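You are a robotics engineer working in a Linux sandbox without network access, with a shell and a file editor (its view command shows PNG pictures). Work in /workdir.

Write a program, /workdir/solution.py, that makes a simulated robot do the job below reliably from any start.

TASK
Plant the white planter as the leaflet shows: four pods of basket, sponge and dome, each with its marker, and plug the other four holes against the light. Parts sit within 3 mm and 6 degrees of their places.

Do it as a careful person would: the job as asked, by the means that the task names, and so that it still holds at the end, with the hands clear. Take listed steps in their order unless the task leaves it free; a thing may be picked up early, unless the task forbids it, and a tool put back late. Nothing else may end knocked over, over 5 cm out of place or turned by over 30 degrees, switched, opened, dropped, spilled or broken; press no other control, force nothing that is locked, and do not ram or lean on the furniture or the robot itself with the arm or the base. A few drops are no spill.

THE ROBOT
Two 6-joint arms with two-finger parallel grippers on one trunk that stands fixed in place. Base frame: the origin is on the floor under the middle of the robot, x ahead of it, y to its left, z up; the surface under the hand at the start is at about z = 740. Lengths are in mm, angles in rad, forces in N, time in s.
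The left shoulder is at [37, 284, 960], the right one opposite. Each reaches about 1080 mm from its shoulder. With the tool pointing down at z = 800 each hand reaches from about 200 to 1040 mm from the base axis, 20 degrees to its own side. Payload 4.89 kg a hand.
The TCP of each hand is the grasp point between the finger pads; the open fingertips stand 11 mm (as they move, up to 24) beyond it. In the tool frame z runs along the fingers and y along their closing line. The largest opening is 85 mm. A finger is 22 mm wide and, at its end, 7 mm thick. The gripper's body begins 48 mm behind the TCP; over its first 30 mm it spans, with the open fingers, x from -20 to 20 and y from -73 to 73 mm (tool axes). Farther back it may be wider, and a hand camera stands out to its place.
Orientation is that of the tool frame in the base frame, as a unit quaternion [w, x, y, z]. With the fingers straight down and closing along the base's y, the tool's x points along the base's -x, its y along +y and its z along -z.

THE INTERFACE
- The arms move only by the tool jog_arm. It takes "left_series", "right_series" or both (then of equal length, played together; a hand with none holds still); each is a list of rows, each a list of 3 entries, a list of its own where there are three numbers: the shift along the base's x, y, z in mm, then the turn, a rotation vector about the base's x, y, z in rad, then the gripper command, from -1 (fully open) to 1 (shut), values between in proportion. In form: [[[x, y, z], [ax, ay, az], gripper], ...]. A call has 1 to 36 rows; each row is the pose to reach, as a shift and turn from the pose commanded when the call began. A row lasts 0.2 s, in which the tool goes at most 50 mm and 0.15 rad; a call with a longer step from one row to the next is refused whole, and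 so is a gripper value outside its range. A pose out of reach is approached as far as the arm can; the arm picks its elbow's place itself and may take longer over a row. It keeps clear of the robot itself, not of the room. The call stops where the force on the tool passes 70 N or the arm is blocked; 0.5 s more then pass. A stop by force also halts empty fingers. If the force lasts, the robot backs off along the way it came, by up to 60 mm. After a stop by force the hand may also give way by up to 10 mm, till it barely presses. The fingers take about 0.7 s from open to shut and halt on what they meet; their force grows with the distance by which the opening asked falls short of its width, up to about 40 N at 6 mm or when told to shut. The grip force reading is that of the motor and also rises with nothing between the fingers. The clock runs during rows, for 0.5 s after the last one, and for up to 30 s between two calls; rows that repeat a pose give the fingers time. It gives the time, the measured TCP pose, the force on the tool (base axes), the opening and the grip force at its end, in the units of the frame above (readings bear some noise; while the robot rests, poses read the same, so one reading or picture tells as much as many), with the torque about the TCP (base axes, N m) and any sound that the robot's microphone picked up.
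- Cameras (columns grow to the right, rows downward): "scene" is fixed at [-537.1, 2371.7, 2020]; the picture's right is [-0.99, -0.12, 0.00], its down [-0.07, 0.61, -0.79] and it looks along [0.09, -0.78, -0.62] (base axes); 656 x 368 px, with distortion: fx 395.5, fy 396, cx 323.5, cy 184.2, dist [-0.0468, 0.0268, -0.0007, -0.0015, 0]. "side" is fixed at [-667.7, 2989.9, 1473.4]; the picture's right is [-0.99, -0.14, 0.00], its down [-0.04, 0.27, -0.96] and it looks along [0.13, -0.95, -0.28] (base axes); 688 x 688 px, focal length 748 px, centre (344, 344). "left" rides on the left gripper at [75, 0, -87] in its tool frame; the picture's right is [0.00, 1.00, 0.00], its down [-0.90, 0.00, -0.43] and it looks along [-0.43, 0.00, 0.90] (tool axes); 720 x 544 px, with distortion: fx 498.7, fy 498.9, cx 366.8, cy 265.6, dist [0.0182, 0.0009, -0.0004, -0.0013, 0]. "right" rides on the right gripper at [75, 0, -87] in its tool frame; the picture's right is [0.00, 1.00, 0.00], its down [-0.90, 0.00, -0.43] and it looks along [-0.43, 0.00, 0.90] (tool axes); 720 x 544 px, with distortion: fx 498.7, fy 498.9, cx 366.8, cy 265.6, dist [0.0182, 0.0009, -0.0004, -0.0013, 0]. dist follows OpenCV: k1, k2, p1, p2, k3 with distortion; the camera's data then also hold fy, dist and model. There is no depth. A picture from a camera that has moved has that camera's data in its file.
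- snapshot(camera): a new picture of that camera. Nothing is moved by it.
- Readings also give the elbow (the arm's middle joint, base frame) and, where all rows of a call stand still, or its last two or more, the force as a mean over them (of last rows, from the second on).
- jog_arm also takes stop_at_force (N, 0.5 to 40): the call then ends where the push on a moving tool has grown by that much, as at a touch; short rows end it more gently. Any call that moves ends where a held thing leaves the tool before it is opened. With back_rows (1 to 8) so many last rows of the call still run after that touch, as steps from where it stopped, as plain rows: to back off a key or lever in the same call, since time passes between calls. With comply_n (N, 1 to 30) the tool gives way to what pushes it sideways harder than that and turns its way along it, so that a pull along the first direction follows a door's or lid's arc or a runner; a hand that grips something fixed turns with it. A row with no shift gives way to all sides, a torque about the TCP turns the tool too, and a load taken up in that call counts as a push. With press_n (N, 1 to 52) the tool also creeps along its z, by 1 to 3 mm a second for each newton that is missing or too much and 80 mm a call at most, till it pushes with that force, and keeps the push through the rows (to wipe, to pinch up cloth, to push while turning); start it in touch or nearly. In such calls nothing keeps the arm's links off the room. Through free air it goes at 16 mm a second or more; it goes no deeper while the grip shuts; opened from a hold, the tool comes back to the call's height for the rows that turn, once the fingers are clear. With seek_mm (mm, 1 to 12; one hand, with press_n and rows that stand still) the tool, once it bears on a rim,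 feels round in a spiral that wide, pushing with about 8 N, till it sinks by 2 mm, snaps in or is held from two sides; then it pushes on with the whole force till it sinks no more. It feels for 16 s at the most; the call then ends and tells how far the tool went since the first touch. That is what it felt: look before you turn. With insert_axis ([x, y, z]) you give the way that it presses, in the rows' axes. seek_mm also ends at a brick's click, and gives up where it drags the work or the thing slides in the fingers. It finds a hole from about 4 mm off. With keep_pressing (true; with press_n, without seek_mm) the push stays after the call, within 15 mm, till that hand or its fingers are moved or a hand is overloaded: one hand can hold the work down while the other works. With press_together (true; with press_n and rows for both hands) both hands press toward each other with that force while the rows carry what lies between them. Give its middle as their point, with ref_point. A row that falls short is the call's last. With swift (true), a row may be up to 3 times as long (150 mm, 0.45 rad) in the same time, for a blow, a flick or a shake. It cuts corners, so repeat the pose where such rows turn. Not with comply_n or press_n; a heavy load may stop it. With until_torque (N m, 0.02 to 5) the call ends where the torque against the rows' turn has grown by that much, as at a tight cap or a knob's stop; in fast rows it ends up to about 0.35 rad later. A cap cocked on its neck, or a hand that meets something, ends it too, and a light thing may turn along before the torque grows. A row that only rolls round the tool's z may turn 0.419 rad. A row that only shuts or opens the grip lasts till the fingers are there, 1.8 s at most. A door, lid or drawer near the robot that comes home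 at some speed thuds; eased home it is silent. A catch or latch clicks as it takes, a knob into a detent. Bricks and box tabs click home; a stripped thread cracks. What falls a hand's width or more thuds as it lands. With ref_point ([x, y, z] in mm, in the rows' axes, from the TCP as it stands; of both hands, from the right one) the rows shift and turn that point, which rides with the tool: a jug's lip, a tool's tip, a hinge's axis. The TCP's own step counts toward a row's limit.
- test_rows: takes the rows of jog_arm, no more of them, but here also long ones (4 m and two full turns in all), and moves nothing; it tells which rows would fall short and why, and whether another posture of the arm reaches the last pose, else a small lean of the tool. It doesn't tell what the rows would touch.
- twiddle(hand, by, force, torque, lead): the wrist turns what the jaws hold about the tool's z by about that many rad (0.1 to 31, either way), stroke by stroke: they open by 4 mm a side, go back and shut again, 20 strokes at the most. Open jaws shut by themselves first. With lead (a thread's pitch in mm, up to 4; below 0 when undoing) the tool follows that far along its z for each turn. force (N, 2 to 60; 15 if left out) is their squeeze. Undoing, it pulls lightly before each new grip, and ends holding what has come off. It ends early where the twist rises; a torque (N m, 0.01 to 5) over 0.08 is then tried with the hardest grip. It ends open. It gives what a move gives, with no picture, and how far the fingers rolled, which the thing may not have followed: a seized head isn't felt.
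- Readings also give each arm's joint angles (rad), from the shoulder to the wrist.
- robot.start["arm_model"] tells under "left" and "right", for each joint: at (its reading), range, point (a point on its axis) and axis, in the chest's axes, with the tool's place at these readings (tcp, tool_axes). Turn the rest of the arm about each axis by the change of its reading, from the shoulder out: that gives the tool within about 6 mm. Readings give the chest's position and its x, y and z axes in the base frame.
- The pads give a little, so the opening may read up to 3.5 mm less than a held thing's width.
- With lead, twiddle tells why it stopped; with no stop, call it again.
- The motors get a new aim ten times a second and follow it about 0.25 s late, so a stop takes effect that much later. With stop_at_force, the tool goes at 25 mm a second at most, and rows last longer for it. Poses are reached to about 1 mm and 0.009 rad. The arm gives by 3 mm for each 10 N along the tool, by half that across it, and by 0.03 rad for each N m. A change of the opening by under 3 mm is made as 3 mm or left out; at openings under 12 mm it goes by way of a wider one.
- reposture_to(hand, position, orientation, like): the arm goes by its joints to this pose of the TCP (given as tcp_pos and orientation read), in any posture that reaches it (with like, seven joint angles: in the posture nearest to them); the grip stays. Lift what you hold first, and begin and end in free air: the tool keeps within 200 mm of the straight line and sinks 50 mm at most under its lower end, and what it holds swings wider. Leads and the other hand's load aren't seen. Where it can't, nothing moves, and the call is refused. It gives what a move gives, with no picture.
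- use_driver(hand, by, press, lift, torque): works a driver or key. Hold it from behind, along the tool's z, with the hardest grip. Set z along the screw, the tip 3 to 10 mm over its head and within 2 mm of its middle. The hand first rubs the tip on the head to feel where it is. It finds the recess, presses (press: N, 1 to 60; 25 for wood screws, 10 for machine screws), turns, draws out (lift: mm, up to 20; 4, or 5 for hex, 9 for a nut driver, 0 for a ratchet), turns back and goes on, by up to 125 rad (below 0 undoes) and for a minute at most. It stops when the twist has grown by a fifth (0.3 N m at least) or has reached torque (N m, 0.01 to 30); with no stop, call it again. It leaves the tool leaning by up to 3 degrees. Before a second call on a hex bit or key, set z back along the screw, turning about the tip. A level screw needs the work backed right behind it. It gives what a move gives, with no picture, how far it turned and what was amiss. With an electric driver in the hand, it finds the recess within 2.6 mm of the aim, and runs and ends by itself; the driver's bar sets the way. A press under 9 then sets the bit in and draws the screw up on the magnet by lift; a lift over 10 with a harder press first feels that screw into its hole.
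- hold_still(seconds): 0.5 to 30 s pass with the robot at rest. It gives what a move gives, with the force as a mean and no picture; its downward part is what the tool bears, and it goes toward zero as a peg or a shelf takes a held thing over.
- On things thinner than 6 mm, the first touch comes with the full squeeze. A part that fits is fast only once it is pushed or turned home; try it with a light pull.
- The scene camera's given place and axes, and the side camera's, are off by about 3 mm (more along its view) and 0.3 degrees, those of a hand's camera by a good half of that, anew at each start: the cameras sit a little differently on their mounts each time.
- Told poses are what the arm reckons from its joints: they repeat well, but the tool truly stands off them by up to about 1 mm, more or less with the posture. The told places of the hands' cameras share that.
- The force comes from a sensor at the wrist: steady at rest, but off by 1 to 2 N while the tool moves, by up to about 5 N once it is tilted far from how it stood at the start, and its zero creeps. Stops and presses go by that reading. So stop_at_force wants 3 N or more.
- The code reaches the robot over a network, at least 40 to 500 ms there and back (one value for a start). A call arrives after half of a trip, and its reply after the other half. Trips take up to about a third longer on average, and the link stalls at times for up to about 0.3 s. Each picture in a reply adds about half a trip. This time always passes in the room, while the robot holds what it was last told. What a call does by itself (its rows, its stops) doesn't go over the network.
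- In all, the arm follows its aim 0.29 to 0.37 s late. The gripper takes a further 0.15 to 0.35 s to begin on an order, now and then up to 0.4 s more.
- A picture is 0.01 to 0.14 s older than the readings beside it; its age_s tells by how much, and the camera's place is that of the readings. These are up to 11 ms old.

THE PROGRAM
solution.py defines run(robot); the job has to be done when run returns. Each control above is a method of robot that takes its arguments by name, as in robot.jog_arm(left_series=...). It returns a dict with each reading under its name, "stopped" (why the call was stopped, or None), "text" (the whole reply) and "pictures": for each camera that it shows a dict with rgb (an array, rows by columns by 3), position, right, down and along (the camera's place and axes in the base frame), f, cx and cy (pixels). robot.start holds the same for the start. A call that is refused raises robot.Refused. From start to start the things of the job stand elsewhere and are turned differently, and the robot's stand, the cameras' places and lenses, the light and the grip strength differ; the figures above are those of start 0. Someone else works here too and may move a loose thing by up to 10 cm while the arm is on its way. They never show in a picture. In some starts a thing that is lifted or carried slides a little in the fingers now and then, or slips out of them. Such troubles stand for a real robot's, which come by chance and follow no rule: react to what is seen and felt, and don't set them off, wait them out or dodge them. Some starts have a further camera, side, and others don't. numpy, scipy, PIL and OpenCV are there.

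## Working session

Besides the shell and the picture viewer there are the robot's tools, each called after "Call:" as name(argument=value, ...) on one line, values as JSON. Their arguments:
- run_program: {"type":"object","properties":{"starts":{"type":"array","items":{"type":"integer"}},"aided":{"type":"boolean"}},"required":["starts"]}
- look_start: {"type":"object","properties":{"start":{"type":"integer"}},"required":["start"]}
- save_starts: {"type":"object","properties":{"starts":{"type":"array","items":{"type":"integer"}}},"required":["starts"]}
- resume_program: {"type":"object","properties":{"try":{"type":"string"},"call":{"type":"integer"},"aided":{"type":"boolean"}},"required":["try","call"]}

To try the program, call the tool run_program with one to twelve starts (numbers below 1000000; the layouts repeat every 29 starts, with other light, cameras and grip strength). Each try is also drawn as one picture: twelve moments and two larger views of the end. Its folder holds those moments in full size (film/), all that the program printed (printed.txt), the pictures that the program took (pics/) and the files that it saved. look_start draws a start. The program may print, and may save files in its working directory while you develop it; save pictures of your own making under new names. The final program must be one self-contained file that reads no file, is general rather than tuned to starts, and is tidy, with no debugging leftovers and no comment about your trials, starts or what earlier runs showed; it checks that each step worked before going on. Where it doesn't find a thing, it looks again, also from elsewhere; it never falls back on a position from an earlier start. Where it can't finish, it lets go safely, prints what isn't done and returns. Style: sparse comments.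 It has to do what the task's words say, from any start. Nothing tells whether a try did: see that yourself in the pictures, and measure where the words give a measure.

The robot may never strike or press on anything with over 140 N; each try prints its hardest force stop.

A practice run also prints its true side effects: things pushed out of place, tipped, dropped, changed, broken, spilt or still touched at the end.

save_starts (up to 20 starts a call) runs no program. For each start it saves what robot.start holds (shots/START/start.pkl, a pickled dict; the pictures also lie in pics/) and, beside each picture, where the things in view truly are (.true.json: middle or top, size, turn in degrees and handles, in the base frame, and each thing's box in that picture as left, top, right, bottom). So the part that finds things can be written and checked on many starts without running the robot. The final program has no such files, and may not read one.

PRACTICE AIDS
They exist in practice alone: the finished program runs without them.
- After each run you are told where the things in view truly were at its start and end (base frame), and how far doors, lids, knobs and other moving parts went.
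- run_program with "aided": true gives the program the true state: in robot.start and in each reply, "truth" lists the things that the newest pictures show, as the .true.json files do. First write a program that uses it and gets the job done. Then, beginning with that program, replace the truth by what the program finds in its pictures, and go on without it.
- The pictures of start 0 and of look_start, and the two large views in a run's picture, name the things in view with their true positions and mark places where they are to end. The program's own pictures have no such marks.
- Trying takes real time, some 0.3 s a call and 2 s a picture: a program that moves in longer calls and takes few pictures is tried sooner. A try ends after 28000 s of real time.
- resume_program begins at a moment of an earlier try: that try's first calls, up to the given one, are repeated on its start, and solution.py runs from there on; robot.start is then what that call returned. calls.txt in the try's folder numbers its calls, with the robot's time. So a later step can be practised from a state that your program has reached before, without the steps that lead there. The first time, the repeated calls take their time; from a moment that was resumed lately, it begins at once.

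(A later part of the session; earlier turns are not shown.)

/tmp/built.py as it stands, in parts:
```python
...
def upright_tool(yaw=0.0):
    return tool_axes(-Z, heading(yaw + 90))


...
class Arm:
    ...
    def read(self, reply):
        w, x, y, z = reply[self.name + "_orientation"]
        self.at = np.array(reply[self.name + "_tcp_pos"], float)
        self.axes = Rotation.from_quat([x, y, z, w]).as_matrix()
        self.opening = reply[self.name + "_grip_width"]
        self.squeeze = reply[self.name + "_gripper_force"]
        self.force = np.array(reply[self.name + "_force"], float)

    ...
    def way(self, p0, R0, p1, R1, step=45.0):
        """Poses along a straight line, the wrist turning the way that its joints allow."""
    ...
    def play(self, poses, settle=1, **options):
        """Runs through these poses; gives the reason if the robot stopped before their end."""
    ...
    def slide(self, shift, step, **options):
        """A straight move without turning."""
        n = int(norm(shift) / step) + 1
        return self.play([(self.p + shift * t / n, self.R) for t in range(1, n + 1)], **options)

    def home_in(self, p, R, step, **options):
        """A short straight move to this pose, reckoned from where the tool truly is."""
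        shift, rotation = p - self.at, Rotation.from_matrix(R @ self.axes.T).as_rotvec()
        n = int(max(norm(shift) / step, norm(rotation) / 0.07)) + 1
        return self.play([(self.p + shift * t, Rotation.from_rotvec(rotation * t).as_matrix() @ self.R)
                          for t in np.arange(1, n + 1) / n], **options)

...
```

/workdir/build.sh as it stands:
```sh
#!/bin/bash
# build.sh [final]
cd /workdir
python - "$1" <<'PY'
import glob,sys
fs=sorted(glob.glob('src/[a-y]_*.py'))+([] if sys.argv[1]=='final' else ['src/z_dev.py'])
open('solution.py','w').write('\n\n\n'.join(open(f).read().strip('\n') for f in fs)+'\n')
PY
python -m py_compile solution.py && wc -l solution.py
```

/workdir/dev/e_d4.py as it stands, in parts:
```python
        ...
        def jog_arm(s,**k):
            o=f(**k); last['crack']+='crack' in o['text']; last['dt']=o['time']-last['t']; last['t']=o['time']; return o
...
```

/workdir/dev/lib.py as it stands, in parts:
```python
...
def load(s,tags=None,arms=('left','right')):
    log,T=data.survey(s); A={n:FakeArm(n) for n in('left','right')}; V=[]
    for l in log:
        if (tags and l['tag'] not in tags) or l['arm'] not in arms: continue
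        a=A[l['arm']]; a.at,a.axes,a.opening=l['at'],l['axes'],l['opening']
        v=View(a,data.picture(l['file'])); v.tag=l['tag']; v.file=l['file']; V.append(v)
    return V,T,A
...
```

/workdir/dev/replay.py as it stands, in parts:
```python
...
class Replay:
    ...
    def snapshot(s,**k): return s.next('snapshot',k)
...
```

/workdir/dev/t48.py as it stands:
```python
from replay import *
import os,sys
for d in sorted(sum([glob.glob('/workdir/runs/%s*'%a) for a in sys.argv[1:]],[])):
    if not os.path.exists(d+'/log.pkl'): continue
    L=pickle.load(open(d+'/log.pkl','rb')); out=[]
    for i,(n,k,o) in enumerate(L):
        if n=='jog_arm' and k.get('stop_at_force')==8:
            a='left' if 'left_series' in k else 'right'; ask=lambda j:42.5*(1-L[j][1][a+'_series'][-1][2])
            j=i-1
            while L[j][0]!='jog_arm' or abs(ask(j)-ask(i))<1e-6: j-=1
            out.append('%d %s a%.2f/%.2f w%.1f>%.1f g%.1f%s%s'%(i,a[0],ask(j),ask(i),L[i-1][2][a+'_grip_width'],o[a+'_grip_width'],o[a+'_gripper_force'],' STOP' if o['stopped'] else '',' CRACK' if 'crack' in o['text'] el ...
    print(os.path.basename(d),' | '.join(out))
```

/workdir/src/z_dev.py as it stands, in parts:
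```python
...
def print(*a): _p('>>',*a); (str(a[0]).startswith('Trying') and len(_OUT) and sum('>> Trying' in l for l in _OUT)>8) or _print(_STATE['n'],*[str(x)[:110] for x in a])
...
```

```bash
cd /workdir && sed -n 420,440p src/h_job.py; cat src/z_dev.py; cat dev/y.sh; cat dev/e_d4.py; cat dev/s4.py
```

```text
    def finish(self):
        try:
            self.park()
        except Setback:
            self.park_blindly()
        for kind in KINDS.values():
            for site in self.sites(kind):
                if (kind.name, site) not in self.room.set:
                    print(f"Not done: the {kind.name} at hole {site + 1}")
                elif (kind.name, site) in self.unconfirmed:
                    print(f"Set but not confirmed: the {kind.name} at hole {site + 1}")


def run(robot):
    Job(robot).plant()
# ======== DEV HOOKS (not in the final program)
import pickle as _pk, time as _tm, traceback as _tb, sys as _sys
_LOG=[]; _T0=_tm.time(); _STATE={'n':0,'truth':None,'t':0,'job':None}; _STATES={}; _OUT=[]
def _plain(q): return q and (q.kind.name,q.p.copy(),q.R.copy(),q.cut)
def _state():
    j=_STATE['job']; r=j and j.room
    if not r: return None
    fr=_sys._getframe(2); names=[]
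    while fr: names.append(fr.f_code.co_name); fr=fr.f_back
    return dict(planter=r.planter.copy(),table=r.table,leaflet=r.leaflet,boards={k:v[1].copy() for k,v in r.boards.items()},set=set(r.set),loose=[_plain(q) for q in r.loose],colours=dict(j.colours),stack=names,
        arms={a.name:(a.mount_error.copy(),a.wood,_plain(a.held),a.asked) for a in(j.left,j.right)})
class _Rec:
    def __init__(s,r): s.r=r; s.start=r.start; s.Refused=r.Refused; _LOG.append(('start',None,s.slim(r.start)))
    def slim(s,o):
        o=dict(o); o['pictures']={k:{a:b for a,b in v.items() if a!='rgb'} for k,v in (o.get('pictures') or {}).items()}; return o
    def __getattr__(s,n):
        f=getattr(s.r,n)
        def g(**k):
            o=f(**k); _STATE['n']+=1; _STATE['t']=o.get('time',_STATE['t']); _LOG.append((n,k,s.slim(o)))
            if n=='snapshot': _STATES[_STATE['n']]=_state()
            if o.get('truth'): _STATE['truth']=o['truth']
            if o.get('stopped'): _p('   stopped:',o['stopped'][:70])
            if 'heard' in o['text']: _p('   heard:',o['text'].partition('heard:')[2].partition('\n')[0])
            return o
        return g
def _p(*a): _OUT.append('[%d %.0f] '%(_STATE['n'],_STATE['t'])+' '.join(map(str,a)))
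_print=print
def print(*a): _p('>>',*a); (str(a[0]).startswith('Trying') and len(_OUT) and sum('>> Trying' in l for l in _OUT)>8) or _print(_STATE['n'],*[str(x)[:110] for x in a])
def _d(q): return '%s %s t%.0f az%.0f m%.2f%s'%(q.kind.name[:6],q.p.round(1).tolist(),q.tilt,np.degrees(np.arctan2(q.axis[1],q.axis[0])),q.misfit,' sunk' if q.cut>-99 else '')
def _true(q):
    T=_STATE['truth']
    if not T: return None
    T=T['things'] if isinstance(T,dict) else T
    c=[t for t in T if q.kind.name.split()[0] in t['name'] and 'board' not in t['name'] and norm(q.p-t['centre'])<45]
    return min(c,key=lambda t:norm(q.p-t['centre'])) if c else None
def _tr(q):
    t=_true(q); return ' | true d%s t%d y%d'%((q.p-t['centre']).round(1).tolist(),t['tilt'],t['yaw']) if t else ''
def _wrap(o,n,after):
    f=getattr(o,n,None) if not isinstance(o,dict) else o.get(n)
    if f is None: return
    def g(*a,**k):
        t=_tm.time(); r=f(*a,**k)
        try: after(r,_tm.time()-t,*a,**k)
        except Exception: _p(_tb.format_exc())
        return r
    if isinstance(o,dict): o[n]=g
    else: setattr(o,n,g)
_G=globals()
_wrap(Job,'__init__',lambda r,t,j,*a:_STATE.update(job=j))
_wrap(Job,'examine',lambda r,t,*a,**k:_p('examine',_d(r),_tr(r)))
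def _loose(j): return ' '.join('%s(%d,%d t%d m%.2f)'%(q.kind.name[:4],q.p[0],q.p[1],q.tilt,q.misfit) for q in j.room.loose[::-1])
_wrap(Job,'scan',lambda r,t,j,*a:_p('scan',j.arm.name,j.room.boards[j.arm.sign][1].round(),_loose(j)))
_wrap(Job,'look_around',lambda r,t,j,spot,*a,**k:_p('look_around',j.arm.name,np.round(spot),'%.0fs'%t,_loose(j)))
_wrap(Job,'calibrate',lambda r,t,j:_p('calibrate',j.room.planter.round(1),j.arm.mount_error[:3].round(1),j.colours.values()))
_wrap(_G,'plan_grasp',lambda r,t,room,arm,part,*a:_p('plan',r and 'c%.1f w%s open%d tool tilt %.0f lean %.0f twist %.0f site %s'%(r.cost,r.grip.width,r.opening,angle(r.R[:,2],-Z),angle(r.R[:,2],-part.axis),arm.posture(r.p,r.R).twist,r.site),'%.1fs'%t))
_wrap(Job,'take',lambda r,t,j,part,plan:_p('took ask%.1f w%.1f f%.1f'%(j.arm.asked,j.arm.opening,j.arm.squeeze),j.arm.held.p.round(1)))
def _inh(arm,view):
    q=arm.carried(*view.tool); t=_true(q)
    return '| true-prior(tool) %s t%d/%.0f'%(((t['centre']-q.p)@view.tool[1]).round(1).tolist(),t['tilt'],q.tilt) if t else ''
_wrap(Job,'measure_held',lambda r,t,j,view,*a:_p('held',(r.p-j.arm.held.p).round(1),'rot%.1f'%(angle(r.axis,j.arm.held.axis)),_inh(j.arm,view)))
_wrap(_G,'fit_planter',lambda r,t,views,pose,*a,**k:k.get('doubt') and _p('deck',(r[0]-pose).round(2),r[1]))
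_wrap(Room,'in_place',lambda r,t,room,views,kind,site:_p('in_place',kind.name,site,r,getattr(room,'_dbg',''),_tr(room.seated(kind,site))))
_wrap(Room,'fit_rims',lambda r,t,room,rims,g,patches=(),others=():patches or _p('  rims',_d(r),getattr(r,'dbg',''),'%.0fs'%t,_tr(r)))
_wrap(Job,'search',lambda r,t,j,kind,start,reach:_p('searched',kind.name,np.round(start),reach,'lacking',j.room.lacking(kind)))
class _Abort(BaseException): pass
_LIMIT={'calls':1700,'streak':7}
def _watch():
    tail=[l for l in _OUT if '>> Trying' in l or '] release' in l and 'sunk' not in l and _seat(l)][-_LIMIT['streak']:]
    if _STATE['n']>_LIMIT['calls'] or len(tail)==_LIMIT['streak'] and all('>> Trying' in l for l in tail): raise _Abort
def _seat(l): return float(l.split(']')[1].split(',')[-1])>800
_wrap(Job,'look_around',lambda *a,**k:_watch())
_wrap(_G,'plan_grasp',lambda *a,**k:_watch())
_f=Job.let_go
def _lg(j,opening):
    arm=j.arm
    if arm.held is not None: _p('release',_d(arm.carried(arm.at,arm.axes)),'F',arm.force.round(1).tolist(),'w%.1f'%arm.opening)
    _f(j,opening)
Job.let_go=_lg
_run=run
def run(robot):
    try: _run(_Rec(robot))
    except _Abort: _print('ABORT')
    except Exception: _print(_tb.format_exc()[-700:]); _p(_tb.format_exc())
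    finally:
        _p('end real %.0fs cpu %.0fs'%(_tm.time()-_T0,_tm.process_time()))
        if type(robot).__name__!='Replay':
            _pk.dump(_LOG,open('log.pkl','wb')); _pk.dump(_STATES,open('states.pkl','wb')); open('dev.txt','w').write('\n'.join(_OUT)+'\n')
#!/bin/bash
# y.sh exp.py : solution.py = src (no dev hooks) + experiment
cd /workdir; ./build.sh final >/dev/null; echo >> solution.py; cat $1 >> solution.py; python -m py_compile solution.py
def run(robot):
    arm=Arm(robot,'right'); rng=np.random.default_rng(1)
    arm.play(arm.way(arm.p,arm.R,np.array([560,-280,1100.]),upright_tool()))
    T=robot.snapshot(camera='right')['truth']; T=T['things'] if isinstance(T,dict) else T
    out=[]; last={'crack':0,'t':0,'dt':0}; f=robot.jog_arm
    class R:
        Refused=robot.Refused
        def jog_arm(s,**k):
            o=f(**k); last['crack']+='crack' in o['text']; last['dt']=o['time']-last['t']; last['t']=o['time']; return o
    arm.robot=R()
    D=[t for t in T if t['name']=='pod dome' and t['tilt']<2]
    try:
      for k,t in enumerate(D):
        c=np.array(t['centre']); last['crack']=0
        arm.play(arm.way(arm.p,arm.R,c+80*Z,upright_tool()),settle=2); out.append('dome %s'%c); bad=0
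        for gap,n in((33.2,8),(32.8,30),(32.4,14)):
            arm.home_in(c+(23.4+20)*Z,upright_tool(),8)
            for ask in gap+np.array([0,-.15,.15,-.3,.3,-.4,.4,0]):
                arm.set_opening(85.); arm.set_opening(float(ask))
                if abs(arm.opening-gap)<.21: break
            out.append('gap %.1f ask %.2f'%(arm.opening,arm.asked)); w0=arm.opening
            for i in range(n):
                R0=upright_tool(rng.uniform(-20,20)); e=np.r_[rng.normal(size=2)*.6,0]
                arm.home_in(c+e+(23.4+15)*Z,R0,8); w1=arm.opening
                s=arm.home_in(c+e+(23.4-5.0)*Z,R0,2,stop_at_force=8)
                o='%.1f>%.1f/%.1f F%.1f dt%.1f%s'%(w1,arm.opening,arm.squeeze,arm.force[2],last['dt'],'S' if s else '')
                ev=abs(arm.opening-w0-.4)>1.1 or last['crack']
                p=arm.p; s=arm.play([(p+d*Z,arm.R) for d in (2,6,12,20,12,6,2,0.5)])
                o+=' up%.1f/%.1f%s%s'%(arm.opening,arm.squeeze,'S' if s else '','!'*last['crack']); out.append(o+' <<<<'*bool(ev))
                a=arm.asked; arm.set_opening(42.); arm.home_in(c+(23.4+20)*Z,upright_tool(),8); c=c+e*[0,1,0]*.8; arm.set_opening(a)
                if ev or last['crack']: bad=1; break
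            if bad: break
        arm.slide(60*Z,20)
    finally: open('out.txt','w').write('\n'.join(out)+'\n')
import sys,glob,re,numpy as np
for f in sorted(glob.glob('/workdir/runs/%s*/out.txt'%sys.argv[1])):
    print('==',f.split('/')[-2]); rows=[]; head=''
    def flush():
        if rows:
            by={}
            for r in rows: by.setdefault(r[0],[]).append(r)
            print('  ',head,' ; '.join('w%.1f n%d g %s up %s'%(w,len(q),np.percentile([r[2] for r in q],[0,50,100]).round(1),np.percentile([r[3] for r in q],[0,50,100]).round(1)) for w,q in by.items()))
        rows.clear()
    for l in open(f):
        m=re.match(r'([\d.]+)>([\d.]+)/([\d.]+).* up[\d.]+/([\d.]+)',l)
        if m:
            rows.append([float(x) for x in m.groups()])
            if '<<' in l or 'S' in l or '!' in l: print('     #%d'%len(rows),l.strip())
        else:
            flush(); head=l.strip()
            if l.startswith('dome'): print(l.strip())
    flush()
```

```bash
cd /workdir && ls runs | tail -30; python dev/s4.py 033 | cut -c1-260; cat dev/e_d3.py
```

```text
024_start0
025_start1
026_start104
026_start119
027_start103
027_start105
027_start106
027_start107
027_start111
027_start114
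027_start120
027_start124
028_start105
028_start107
029_start129
030_start131
030_start136
031_start140
031_start141
031_start142
031_start143
031_start144
031_start145
031_start146
031_start147
032_start142
032_start146
033_start140
033_start142
033_start146
== 033_start140
dome [ 561. -221.  765.]
   gap 33.5 ask 33.20 w33.5 n1 g [0.5 0.5 0.5] up [0.3 0.3 0.3] ; w32.8 n1 g [1.3 1.3 1.3] up [1.1 1.1 1.1] ; w33.2 n6 g [0.  0.  0.1] up [0.  0.  0.1]
   gap 32.8 ask 32.40 w32.8 n30 g [0.  0.1 0.2] up [0.  0.  0.2]
   gap 32.5 ask 32.40 w32.5 n14 g [0.  0.  0.2] up [0.  0.1 0.2]
dome [ 745. -248.  765.]
   gap 33.2 ask 33.35 w33.2 n2 g [1.3 1.4 1.4] up [0.9 1.  1.2] ; w33.5 n4 g [0.1 0.4 0.8] up [0.  0.1 0.4] ; w34.0 n1 g [0.3 0.3 0.3] up [0.3 0.3 0.3] ; w32.8 n1 g [0.5 0.5 0.5] up [0.8 0.8 0.8]
     #10 33.2>33.2/9.7 F0.4 dt4.1 up32.8/0.1S!
   gap 32.5 ask 32.80 w32.5 n3 g [1.1 1.2 1.3] up [1.1 1.1 1.3] ; w32.8 n3 g [0.9 1.3 1.6] up [0.8 1.1 1.4] ; w33.2 n4 g [0.7 1.  9.7] up [0.1 0.8 1. ]
== 033_start142
dome [ 507. -165.  756.]
   gap 33.1 ask 33.05 w33.1 n5 g [0.  0.5 0.9] up [0.  0.5 1.2] ; w32.7 n3 g [0.9 1.1 1.2] up [1.1 1.4 1.7]
   gap 32.7 ask 32.95 w32.7 n9 g [0.6 0.9 1.6] up [0.7 0.8 1.6] ; w33.1 n17 g [0.  0.3 1.3] up [0.  0.6 1.2] ; w33.4 n3 g [0.1 0.7 0.9] up [0.  0.1 0.6] ; w32.3 n1 g [1.6 1.6 1.6] up [1. 1. 1.]
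     #1 32.3>32.7/7.3 F0.4 dt4.1 up32.7/0.1S
     #4 32.7>42.2/0.1 F-0.6 dt3.6 up31.9/0.0! <<<<
   gap 32.3 ask 32.25 w32.3 n2 g [1.2 4.2 7.3] up [0.1 0.5 0.9] ; w31.9 n1 g [1.5 1.5 1.5] up [1.4 1.4 1.4] ; w32.7 n1 g [0.1 0.1 0.1] up [0. 0. 0.]
dome [ 600. -235.  765.]
   gap 33.4 ask 33.20 w33.4 n8 g [0.  0.1 0.1] up [0.  0.1 0.1]
   gap 32.7 ask 32.80 w32.7 n30 g [0.  0.  0.2] up [0.  0.  0.2]
   gap 32.3 ask 32.25 w32.3 n14 g [0.  0.  0.2] up [0.  0.1 0.2]
dome [ 686. -261.  765.]
   gap 33.4 ask 33.20 w33.4 n3 g [0.1 0.7 0.9] up [0.1 0.2 0.8] ; w32.7 n2 g [0.6 0.8 0.9] up [1. 1. 1.] ; w33.1 n3 g [0.  0.  0.3] up [0.  0.1 0.1]
   gap 32.7 ask 32.80 w33.1 n20 g [0.  0.4 2.7] up [0.  0.4 2.4] ; w32.3 n4 g [0.7 1.3 1.9] up [1.  1.4 1.7] ; w32.7 n6 g [0.4 1.  1.1] up [0.3 0.8 1.5]
   gap 32.3 ask 32.25 w32.3 n7 g [0.1 0.9 1.4] up [0.1 0.7 1. ] ; w32.7 n3 g [0.  0.  0.9] up [0.  0.1 0.7] ; w31.9 n3 g [0.8 0.9 1.1] up [0.9 1.  1.2] ; w31.5 n1 g [1.7 1.7 1.7] up [1.3 1.3 1.3]
== 033_start146
dome [ 479. -260.  765.]
   gap 33.2 ask 33.20 w33.2 n4 g [0.3 0.8 1. ] up [0.4 0.8 0.9] ; w33.7 n3 g [0.1 0.3 0.3] up [0.1 0.3 0.6] ; w32.8 n1 g [0.4 0.4 0.4] up [0.4 0.4 0.4]
     #9 33.2>36.1/0.1 F0.5 dt3.8 up32.8/0.0 <<<<
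   gap 32.8 ask 32.80 w33.2 n7 g [0.1 0.3 0.5] up [0.  0.1 0.5] ; w32.3 n2 g [1.3 1.5 1.6] up [0.9 1.2 1.6]
dome [ 551. -233.  765.]
   gap 32.8 ask 33.20 w32.8 n2 g [1.1 1.2 1.2] up [0.7 0.7 0.7] ; w33.2 n3 g [0.  0.2 1.1] up [0.1 0.3 0.6] ; w33.7 n3 g [0.1 0.2 0.9] up [0.  0.1 0.9]
   gap 32.8 ask 33.10 w32.8 n9 g [0.4 1.1 2.1] up [0.7 1.2 1.6] ; w33.2 n19 g [0.  0.3 1.4] up [0.  0.1 1.1] ; w33.7 n2 g [0.3 0.3 0.3] up [0.3 0.4 0.5]
   gap 32.3 ask 32.25 w32.3 n3 g [0.6 0.7 0.8] up [0.  0.3 2. ] ; w32.8 n7 g [0.  0.3 1.2] up [0.  0.3 0.8] ; w31.9 n4 g [0.9 1.2 1.7] up [0.8 1.3 1.4]
def run(robot):
    arm=Arm(robot,'right'); g=lambda a:1-a/42.5
    arm.play(arm.way(arm.p,arm.R,np.array([560,-280,1100.]),upright_tool()))
    T=robot.snapshot(camera='right')['truth']; T=T['things'] if isinstance(T,dict) else T
    out=[]
    def st(o): return '%.1f/%.1f%s%s'%(o['right_grip_width'],o['right_gripper_force'],'S' if o['stopped'] else '','!' if 'crack' in o['text'] else '')
    def row(a,n=1): return robot.jog_arm(right_series=[[[0,0,0],[0,0,0],g(a)]]*n)
    D=[t for t in T if t['name']=='pod dome' and t['tilt']<2]
    for k,t in enumerate(D):
        c=np.array(t['centre']); arm.asked=42.
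        arm.play(arm.way(arm.p,arm.R,c+80*Z,upright_tool()),settle=2)
        arm.home_in(c+(23.4-5.5)*Z,upright_tool(),8,settle=2)
        out.append('dome %s'%c)
        for i in range(40):
            row(42); o=row(31.3); L=[st(o)]+[st(robot.hold_still(seconds=.5)) for _ in range(3)]
            odd=any('!' in l or 'S' in l for l in L) or any(not 31.8<float(l.split('/')[0])<33.4 for l in L)
            if odd:
                L+=[st(robot.hold_still(seconds=s)) for s in(.5,.5,1,2,5)]+['row']+[st(row(31.3)) for _ in range(2)]
                robot.snapshot(camera='right')
            out.append('%d '%i+' '.join(L)+(' <<<<' if odd else ''))
            if '!' in ''.join(L): break
        row(42); arm.slide(70*Z,20)
    open('out.txt','w').write('\n'.join(out)+'\n')
```

```bash
cd /workdir && for f in runs/032*/out.txt; do echo $f; grep -n -i -E "<<|!" $f | head -12 | cut -c1-260; done; python dev/t48.py 031 | cut -c1-200
```

```text
runs/032_start142/out.txt
21:19 31.9/1.9S 31.9/1.4 31.9/2.1 31.9/1.8 31.9/2.4 31.9/1.8 31.9/2.2 31.9/2.0 31.9/2.1 row 31.9/1.9 31.9/1.9 <<<<
23:21 34.6/0.7S! 31.5/0.0 31.5/0.0 31.5/0.1 31.5/0.1 31.5/0.1 31.5/0.0 31.5/0.1 31.5/0.1 row 31.5/0.0 31.5/0.1 <<<<
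28:3 30.8/0.0S! 31.2/1.2 31.2/1.0 31.2/0.7 31.2/0.8 31.2/0.8 31.2/0.7 31.2/1.0 31.2/0.3 row 31.2/1.3 31.2/0.5 <<<<
31:1 40.3/0.2! 30.8/0.0 30.8/0.1 30.8/0.0 30.8/0.1 30.8/0.0 30.8/0.1 30.8/0.1 30.8/0.0 row 30.8/0.1S 30.8/0.1 <<<<
runs/032_start146/out.txt
3:1 35.6/1.9S 31.9/0.1 31.9/0.1 31.9/1.4 31.9/0.7 31.9/0.4 31.9/0.6 31.9/0.3 31.9/0.4 row 31.9/0.4 31.9/1.0 <<<<
4:2 31.7/1.6 31.7/0.9 31.7/0.6 31.7/1.3 31.7/0.9 31.7/1.0 31.7/1.1 31.7/1.5 31.7/0.0 row 31.7/1.1 31.7/1.5 <<<<
5:3 31.7/0.1 31.7/0.8 31.7/0.5 31.7/0.7 31.7/0.2 31.7/0.9 31.7/0.5 31.7/1.1 31.7/0.8 row 31.7/1.1 31.7/0.4 <<<<
7:5 31.7/0.7 31.7/1.0 31.7/1.1 31.7/1.1 31.7/1.1 31.7/1.0 31.7/1.2 31.7/1.3 31.7/1.1 row 31.7/1.2 31.7/1.3 <<<<
8:6 31.7/0.7 31.7/1.0 31.9/0.7 31.7/0.6 31.7/0.6 31.9/1.0 31.7/0.4 31.7/0.6 31.9/0.2 row 31.7/1.3 31.7/0.2 <<<<
10:8 31.7/0.9 31.7/0.6 31.7/1.2 31.7/0.6 31.7/1.0 31.7/0.8 31.7/1.2 31.7/1.5 31.7/0.7 row 31.7/1.0 31.7/1.2 <<<<
11:9 31.9/1.3 31.7/0.5 31.7/1.0 31.7/0.9 31.7/0.3 31.7/0.1 31.7/0.6 31.7/1.1 31.7/0.8 row 31.7/0.1 31.7/0.5 <<<<
13:11 31.7/1.0 31.7/1.4 31.7/0.6 31.7/0.8 31.7/1.7 31.7/1.6 31.7/0.8 31.7/1.2 31.7/1.4 row 31.7/0.8 31.7/1.9 <<<<
14:12 31.7/0.7 31.7/0.6 31.7/0.4 31.9/0.9 31.7/0.8 31.9/0.9 31.7/0.6 31.7/0.9 31.9/0.8 row 31.7/0.1 31.7/1.0 <<<<
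16:14 31.7/0.9 31.7/1.1 31.7/1.3 31.7/1.3 31.7/0.6 31.7/1.1 31.7/1.3 31.7/1.6 31.7/1.2 row 31.7/1.0 31.7/1.3 <<<<
17:15 31.7/0.4 31.7/0.8 31.7/1.1 31.7/0.5 31.7/0.2 31.7/0.6 31.7/1.2 31.7/0.5 31.7/0.5 row 31.7/0.5 31.7/0.6 <<<<
19:17 31.7/0.9 31.7/0.9 31.7/1.2 31.7/1.6 31.7/0.7 31.7/1.3 31.7/1.3 31.7/1.3 31.7/0.1 row 31.7/1.2 31.7/0.7 <<<<
031_start140 209 r a32.25/32.80 w32.8>33.5 g1.7 | 229 r a32.25/32.50 w32.5>28.8 g21.1 STOP CRACK | 260 r a32.40/32.80 w32.8>33.2 g0.6 | 280 r a32.25/32.80 w32.8>32.8 g0.0 | 293 r a32.25/32.50 w32.5>32
031_start141 257 r a32.25/32.40 w32.4>33.2 g2.6 | 278 r a32.40/32.80 w32.8>33.2 g1.2 | 296 r a32.25/32.40 w32.4>32.8 g4.4 | 316 r a32.25/32.40 w32.4>32.8 g1.4
031_start142 257 r a32.25/32.30 w32.3>32.7 g1.3 | 275 r a32.25/32.30 w32.3>35.7 g0.1 | 288 r a32.40/32.30 w32.3>33.8 g1.8 | 307 r a32.40/32.70 w32.7>33.1 g1.6 | 325 r a32.25/32.30 w32.3>32.7 g0.1 | 34
031_start143 264 r a32.40/32.80 w32.8>33.5 g1.9 | 282 r a32.25/32.50 w32.5>33.3 g2.7 | 300 r a32.25/32.50 w32.5>32.8 g0.8 | 329 r a32.40/32.80 w32.8>33.3 g0.8
031_start144 238 r a32.40/32.80 w32.8>33.2 g0.6 | 280 r a85.00/32.40 w32.4>33.6 g2.1 | 298 r a32.25/32.80 w32.8>33.6 g1.9 | 319 r a32.25/32.40 w32.4>32.8 g1.2
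031_start145 222 r a32.40/32.80 w32.8>33.1 g0.3 | 236 r a32.40/32.80 w32.8>33.1 g1.1 | 265 r a32.40/32.80 w32.8>33.6 g1.7 | 283 r a32.25/32.80 w32.8>33.1 g1.8 | 318 r a32.25/32.80 w32.8>33.1 g1.2
031_start146 218 r a32.40/32.30 w32.3>42.5 g0.0 | 229 r a32.25/32.30 w32.3>32.8 g0.1 | 240 r a32.25/32.80 w32.8>33.7 g1.3 | 261 r a32.25/32.30 w32.3>35.2 g0.5 CRACK | 277 r a32.25/32.80 w32.8>32.8 g0.
031_start147 240 r a32.25/32.50 w32.5>33.2 g0.9 | 260 r a32.40/32.50 w32.5>33.2 g1.9 | 278 r a32.25/32.80 w32.8>33.5 g1.8 | 296 r a32.25/32.50 w32.5>33.2 g2.0
```

```bash
cd /workdir && cat dev/t49.py; cat > dev/t50.py <<'E'
import pickle,glob,sys,numpy as np,collections
rows=[]
for f in sorted(glob.glob('/workdir/runs/03[01]*/log.pkl')+glob.glob('/workdir/runs/02[679]*/log.pkl')):
    L=pickle.load(open(f,'rb')); t=0; prev={'left':85,'right':85}; pw={'left':85,'right':85}
    for i,(n,k,o) in enumerate(L):
        if n=='jog_arm':
            h='left' if 'left_series' in k else 'right'; r=k[h+'_series']; a=(1-r[-1][2])*42.5
            w=o[h+'_grip_width']; g=o[h+'_gripper_force']
            rows.append((f.split('/')[-2],i,h,prev[h],a,pw[h],w,g,o['time']-t,len(r),bool(o['stopped']),'stop_at_force' in k))
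            prev[h]=a; pw[h]=w
        t=o.get('time',t)
print(len(rows))
odd=[r for r in rows if r[7]<0.5 and abs(r[6]-r[4])>1.6 and r[4]<84]
print('odd with no force',len(odd))
for r in odd: print('%s %d %s ask %.1f>%.1f w %.1f>%.1f g%.1f dt%.1f n%d stop%d saf%d'%r)
print()
c=collections.defaultdict(list)
for r in rows:
    if r[4]<r[3]-2 and r[7]>0.5: c[round(r[4])].append(r)
for a,q in sorted(c.items()):
    print(a,len(q),'w',np.percentile([r[6] for r in q],[0,10,50,90,100]).round(1),'g',np.percentile([r[7] for r in q],[0,10,50,90,100]).round(1))
E
python dev/t50.py
```

```text
import glob,pickle,numpy as np,collections
rows=[]
for d in sorted(glob.glob('/workdir/runs/031*')):
    L=pickle.load(open(d+'/log.pkl','rb')); prev={}
    for i,(n,k,o) in enumerate(L):
        if n!='jog_arm': continue
        a='left' if 'left_series' in k else 'right'; S=k[a+'_series']; ask=42.5*(1-S[-1][2]); pa=prev.get(a,85); prev[a]=ask
        if L[i-1][0]!='jog_arm': continue
        dt=o['time']-L[i-1][2]['time']
        rows.append((d[-3:],i,len(S),dt-.2*len(S),k.get('stop_at_force',0),round(pa,1),round(ask,1),L[i-1][2][a+'_grip_width'],o[a+'_grip_width'],o[a+'_gripper_force'],bool(o['stopped']),round(float(np.linalg.norm(S[-1][0])))))
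for s in sorted({r[0] for r in rows}):
    q=[r for r in rows if r[0]==s]
    same=[r for r in q if abs(r[5]-r[6])<1 and not r[10] and r[11]<60]
    base=np.median([r[3] for r in same]); print(s,'base %.2f'%base,len(same),[(r[1],r[2],round(r[3]-base,1),r[4],r[6],r[7],r[8],r[9]) for r in same if r[3]-base>.45])
7283
odd with no force 3
029_start129 686 right ask 32.6>32.6 w 32.6>42.5 g0.2 dt4.2 n12 stop0 saf1
031_start142 275 right ask 32.3>32.3 w 32.3>35.7 g0.1 dt3.7 n11 stop0 saf1
031_start146 218 right ask 32.3>32.3 w 32.3>42.5 g0.0 dt3.8 n11 stop0 saf1

0 144 w [0.  0.  2.5 2.9 4.9] g [17.9 20.4 29.4 34.3 36.8]
20 58 w [22.1 22.5 22.8 23.2 23.2] g [ 4.4  5.6  6.9  8.1 11.7]
34 2 w [36.8 36.8 37.  37.2 37.2] g [5.3 5.4 5.9 6.4 6.5]
35 5 w [38.8 38.8 39.1 39.1 39.1] g [17.1 17.2 17.6 18.  18.1]
36 62 w [39.7 40.5 41.6 41.6 42.1] g [15.8 17.  18.6 23.9 26.1]
37 1 w [38.1 38.1 38.1 38.1 38.1] g [0.8 0.8 0.8 0.8 0.8]
38 3 w [38.  38.1 38.4 38.5 38.5] g [0.6 0.6 0.8 1.6 1.8]
```

```bash
cd /workdir && python dev/t49.py | cut -c1-420; for r in runs/031* runs/030* runs/029*; do echo $r slips: $(grep -c "slipped out" $r/dev.txt) $(grep "slipped out" $r/dev.txt | sed 's/.*again: the//; s/slipped.*//' | tr '\n' ' ') ; done; python - <<'E'
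import pickle
L=pickle.load(open('/workdir/runs/031_start146/log.pkl','rb'))
print(L[218][2]['text']); print(L[218][1]); print(L[261][2]['text'])
E
```

```text
140 base 1.00 140 []
141 base 0.70 140 [(296, 12, np.float64(0.6), 8, 32.4, 32.4, 32.8, 4.4)]
142 base 0.70 162 [(275, 11, np.float64(0.8), 8, 32.3, 32.3, 35.7, 0.1), (288, 12, np.float64(0.8), 8, 32.3, 32.3, 33.8, 1.8), (307, 12, np.float64(1.4), 8, 32.7, 32.7, 33.1, 1.6), (430, 11, np.float64(1.1), 8, 32.7, 32.7, 33.1, 1.7)]
143 base 0.80 125 []
144 base 0.90 139 []
145 base 0.80 136 []
146 base 0.70 82 [(218, 11, np.float64(0.9), 8, 32.3, 32.3, 42.5, 0.0), (229, 11, np.float64(1.0), 8, 32.3, 32.3, 32.8, 0.1), (261, 11, np.float64(1.0), 8, 32.3, 32.3, 35.2, 0.5)]
147 base 0.80 131 []
runs/031_start140 slips: 0
runs/031_start141 slips: 0
runs/031_start142 slips: 4 dome dome thyme marker mint marker
runs/031_start143 slips: 1 sponge
runs/031_start144 slips: 3 dome plug plug
runs/031_start145 slips: 0
runs/031_start146 slips: 1 dome
runs/031_start147 slips: 0
runs/030_start131 slips: 11 basket basket sponge dome dome dome plug plug basil marker dill marker dill marker
runs/030_start136 slips: 8 basket sponge dome plug plug basil marker dill marker thyme marker
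runs/029_start129 slips: 11 basket basket sponge sponge dome dome plug plug plug basil marker basil marker
time: 491.2
left_tcp_pos: [419.9, 419.6, 1119.8]
left_orientation: [-0.001, 0.002, 1.0, 0.001]
left_force: [0.5, -0.2, 0.8]
left_torque: [0.02, 0.05, 0.0]
left_grip_width: 85.1
left_gripper_force: 0.1
left_joint angles: [-0.379, -0.38, 0.0, 1.932, 1.552, 1.573, -0.384]
left_elbow: [-84.0, 355.1, 1355.0]
right_tcp_pos: [477.8, -259.2, 782.9]
right_orientation: [-0.003, 0.0, 1.0, 0.0]
right_force: [0.7, -0.5, -0.1]
right_torque: [0.07, 0.1, -0.01]
right_grip_width: 42.5
right_gripper_force: 0.0
right_joint angles: [0.063, 0.314, 0.0, 2.3, 2.608, 1.571, 0.063]
right_elbow: [190.9, -405.0, 1364.0]
right joints allow a turn about the tool's z of: [2.967, -2.967]
chest position: [0.2, 0.0, 960.0]
chest axes: [[1.0, 0.0, -0.0001], [0.0, 1.0, 0.0], [0.0001, 0.0, 1.0]]
{'right_series': [[[-0.05301348368089975, 0.050278260401114494, -1.9793465783000102], [0.0005999980000119999, 0.00019999933333733334, -6.0886188145569235e-18], 0.2400000000000001], [[-0.10602696736185635, 0.10055652080217214, -3.9586931566000203], [0.0011999960000239997, 0.00039999866667466674, -1.2258158202365955e-17], 0.2400000000000001], [[-0.1590404510427561, 0.15083478120328664, -5.938039734899917], [0.001799994000035999, 0.0005999980000119998, -1.8427583400906054e-17], 0.2400000000000001], [[-0.21205393472365586, 0.2011130416043443, -7.917386313199927], [0.0023999920000480003, 0.0007999973333493335, -2.4535711917003277e-17], 0.2400000000000001], [[-0.2650674184045556, 0.2513913020054588, -9.896732891499937], [0.0029999900000599986, 0.0009999966666866668, -3.0643691400863816e-17], 0.2400000000000001], [[-0.3180809020855122, 0.3016695624065733, -11.876079469799947], [0.003599988000071999, 0.0011999960000240002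, -3.6670473635730226e-17], 0.2400000000000001], [[-0.37109438576641196, 0.35194782280763093, -13.855426048099957], [0.004199986000084, 0.001399995333361334, -4.28246433982851e-17], 0.2400000000000001], [[-0.4241078694473117, 0.4022260832087454, -15.834772626399854], [0.0047999840000960015, 0.0015999946666986672, -4.898412433698584e-17], 0.2400000000000001], [[-0.4771213531282683, 0.4525043436098031, -17.814119204699864], [0.005399982000107999, 0.0017999940000360004, -5.509597908645122e-17], 0.2400000000000001], [[-0.5301348368091681, 0.5027826040109176, -19.793465782999874], [0.005999980000119998, 0.001999993333373334, -6.121505567842898e-17], 0.2400000000000001], [[-0.5301348368091681, 0.5027826040109176, -19.793465782999874], [0.005999980000119998, 0.001999993333373334, -6.121505567842898e-17], 0.2400000000000001]], 'stop_at_force': 8}
time: 589.1
left_tcp_pos: [419.7, 419.5, 1119.8]
left_orientation: [-0.001, 0.002, 1.0, 0.001]
left_force: [-0.1, -0.6, 0.0]
left_torque: [0.07, -0.04, 0.01]
left_grip_width: 85.1
left_gripper_force: 0.1
left_joint angles: [-0.379, -0.38, 0.0, 1.932, 1.552, 1.573, -0.384]
left_elbow: [-84.0, 355.1, 1355.0]
right_tcp_pos: [413.2, -192.2, 774.9]
right_orientation: [-0.111, -0.693, 0.704, -0.109]
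right_force: [0.6, -0.4, 0.6]
right_torque: [0.09, 0.06, -0.05]
right_grip_width: 35.2
right_gripper_force: 0.5
right_joint angles: [0.414, 0.361, 0.0, 2.255, 2.482, 1.854, -1.122]
right_elbow: [194.9, -353.0, 1358.0]
right joints allow a turn about the tool's z of: [4.189, -1.92]
chest position: [0.1, 0.0, 960.0]
chest axes: [[1.0, 0.0, 0.0], [0.0, 1.0, 0.0], [0.0, 0.0, 1.0]]
heard: crack
```

```bash
cd /workdir && cat > dev/e_d5.py <<'E'
def run(robot):
    out=[]; g=lambda a:1-a/42.5
    try:
        for side,name,y,h,open_,asks in (('left','basket',230,22.75-9+22.5,52,(41,40.5,40,39.5,39,38.5)),('right','pod dome',-280,23.4-5.5,42,(31.3,30.3))):
            arm=Arm(robot,side)
            arm.play(arm.way(arm.p,arm.R,np.array([560,y,1100.]),upright_tool()))
            T=robot.snapshot(camera=side)['truth']; T=T['things'] if isinstance(T,dict) else T
            t0=[0]
            def st(o): return '%.1f:%.1f/%.1f%s%s'%(o['time']-t0[0],o[side+'_grip_width'],o[side+'_gripper_force'],'S' if o['stopped'] else '','!' if 'crack' in o['text'] else '')
            def row(a,n=1,d=0): return robot.jog_arm(**{side+'_series':[[[d,0,0],[0,0,0],g(a)]]*n})
            o=robot.test_rows(**{side+'_series':[[[1,0,0],[0,0,0],-1]]}); out.append(str(list(o))+o['text'][:300])
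            fast=side+'_grip_width' in o
            poll=(lambda: robot.test_rows(**{side+'_series':[[[1,0,0],[0,0,0],-1]]})) if fast else (lambda: robot.hold_still(seconds=.5))
            D=[t for t in T if name in t['name'] and 'board' not in t['name'] and t['tilt']<2]
            for k,t in enumerate(D[:1] if side=='left' else D):
                c=np.array(t['centre']); arm.asked=open_
                arm.play(arm.way(arm.p,arm.R,c+100*Z,upright_tool()),settle=2)
                arm.home_in(c+h*Z,upright_tool(),8,settle=2)
                out.append('%s %s'%(name,c)); dead=False
                for ask in (asks if side=='left' else asks[k%2:][:1]):
                    for i in range(12 if side=='left' else 40):
                        o=row(open_,2,-.6*(i%2)); t0[0]=o['time']; mode=i%2
                        L=[st(row(ask,1,.6*mode))]+[st(poll()) for _ in range(10 if fast else 4)]
                        out.append('ask %.1f mode %d w0 %.1f  '%(ask,mode,o[side+'_grip_width'])+' '.join(L))
                        if '!' in ''.join(L): dead=True; break
                    if dead: break
                row(open_,2); arm.read(row(open_)); arm.p=arm.at; arm.slide(80*Z,20)
            arm.play(arm.way(arm.p,arm.R,arm.rest,upright_tool()))
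    finally: open('out.txt','w').write('\n'.join(out)+'\n')
E
dev/y.sh dev/e_d5.py
```

```text
(no output)
```

Call:
run_program(starts=[146], aided=true)

```text
start 146: the program ran to its end; ended at 869 s after 707 calls; force stops 0; side effects: pl dome broken; picture: runs/034_start146/film.png
truly, at the start (base frame, mm): white planter middle [546.0, 10.0, 787.0], turned -81.0 degrees; pod basket middle [359.0, 188.0, 755.0], turned -42.0 degrees; sown peat sponge middle [449.0, 360.0, 768.0], turned -55.0 degrees; basil marker middle [404.0, -398.0, 794.0], turned -91.0 degrees; pod basket middle [473.0, 251.0, 773.0], turned -90.0 degrees; sown peat sponge middle [488.0, 382.0, 750.0], turned -157.0 degrees; pod dome middle [479.0, -260.0, 765.0], turned -91.0 degrees; hole plug middle [477.0, -333.0, 759.0], turned -66.0 degrees; dill marker middle [475.0, -400.0, 794.0], turned -91.0 degrees; pod basket middle [545.0, 251.0, 773.0], turned -90.0 degrees; sown peat sponge middle [545.0, 326.0, 768.0], turned -90.0 degrees; pod dome middle [551.0, -233.0, 765.0], turned -69.0 degrees; hole plug middle [549.0, -334.0, 759.0], turned -41.0 degrees; thyme marker middle [547.0, -401.0, 794.0], turned -91.0 degrees; pod basket middle [617.0, 251.0, 773.0], turned -90.0 degrees; sown peat sponge middle [617.0, 326.0, 768.0], turned -90.0 degrees
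truly, at the end (base frame, mm): white planter middle [546.0, 10.0, 787.0], turned -81.0 degrees; pod basket middle [359.0, 188.0, 755.0], turned -42.0 degrees; sown peat sponge middle [449.0, 360.0, 768.0], turned -55.0 degrees; pod dome middle [413.0, -203.0, 759.0], turned 72.0 degrees; hole plug middle [400.0, -305.0, 759.0], turned 132.0 degrees; basil marker middle [404.0, -398.0, 794.0], turned -91.0 degrees; pod basket middle [474.0, 251.0, 773.0], turned -92.0 degrees; sown peat sponge middle [488.0, 382.0, 750.0], turned -157.0 degrees; pod dome middle [479.0, -260.0, 765.0], turned -92.0 degrees; hole plug middle [477.0, -333.0, 759.0], turned -66.0 degrees; dill marker middle [476.0, -400.0, 794.0], turned -91.0 degrees; pod basket middle [545.0, 251.0, 773.0], turned -90.0 degrees; sown peat sponge middle [545.0, 326.0, 768.0], turned -90.0 degrees; pod dome middle [577.0, -267.0, 765.0], turned -63.0 degrees; hole plug middle [549.0, -334.0, 759.0], turned -41.0 degrees; thyme marker middle [548.0, -401.0, 794.0], turned -91.0 degrees
```

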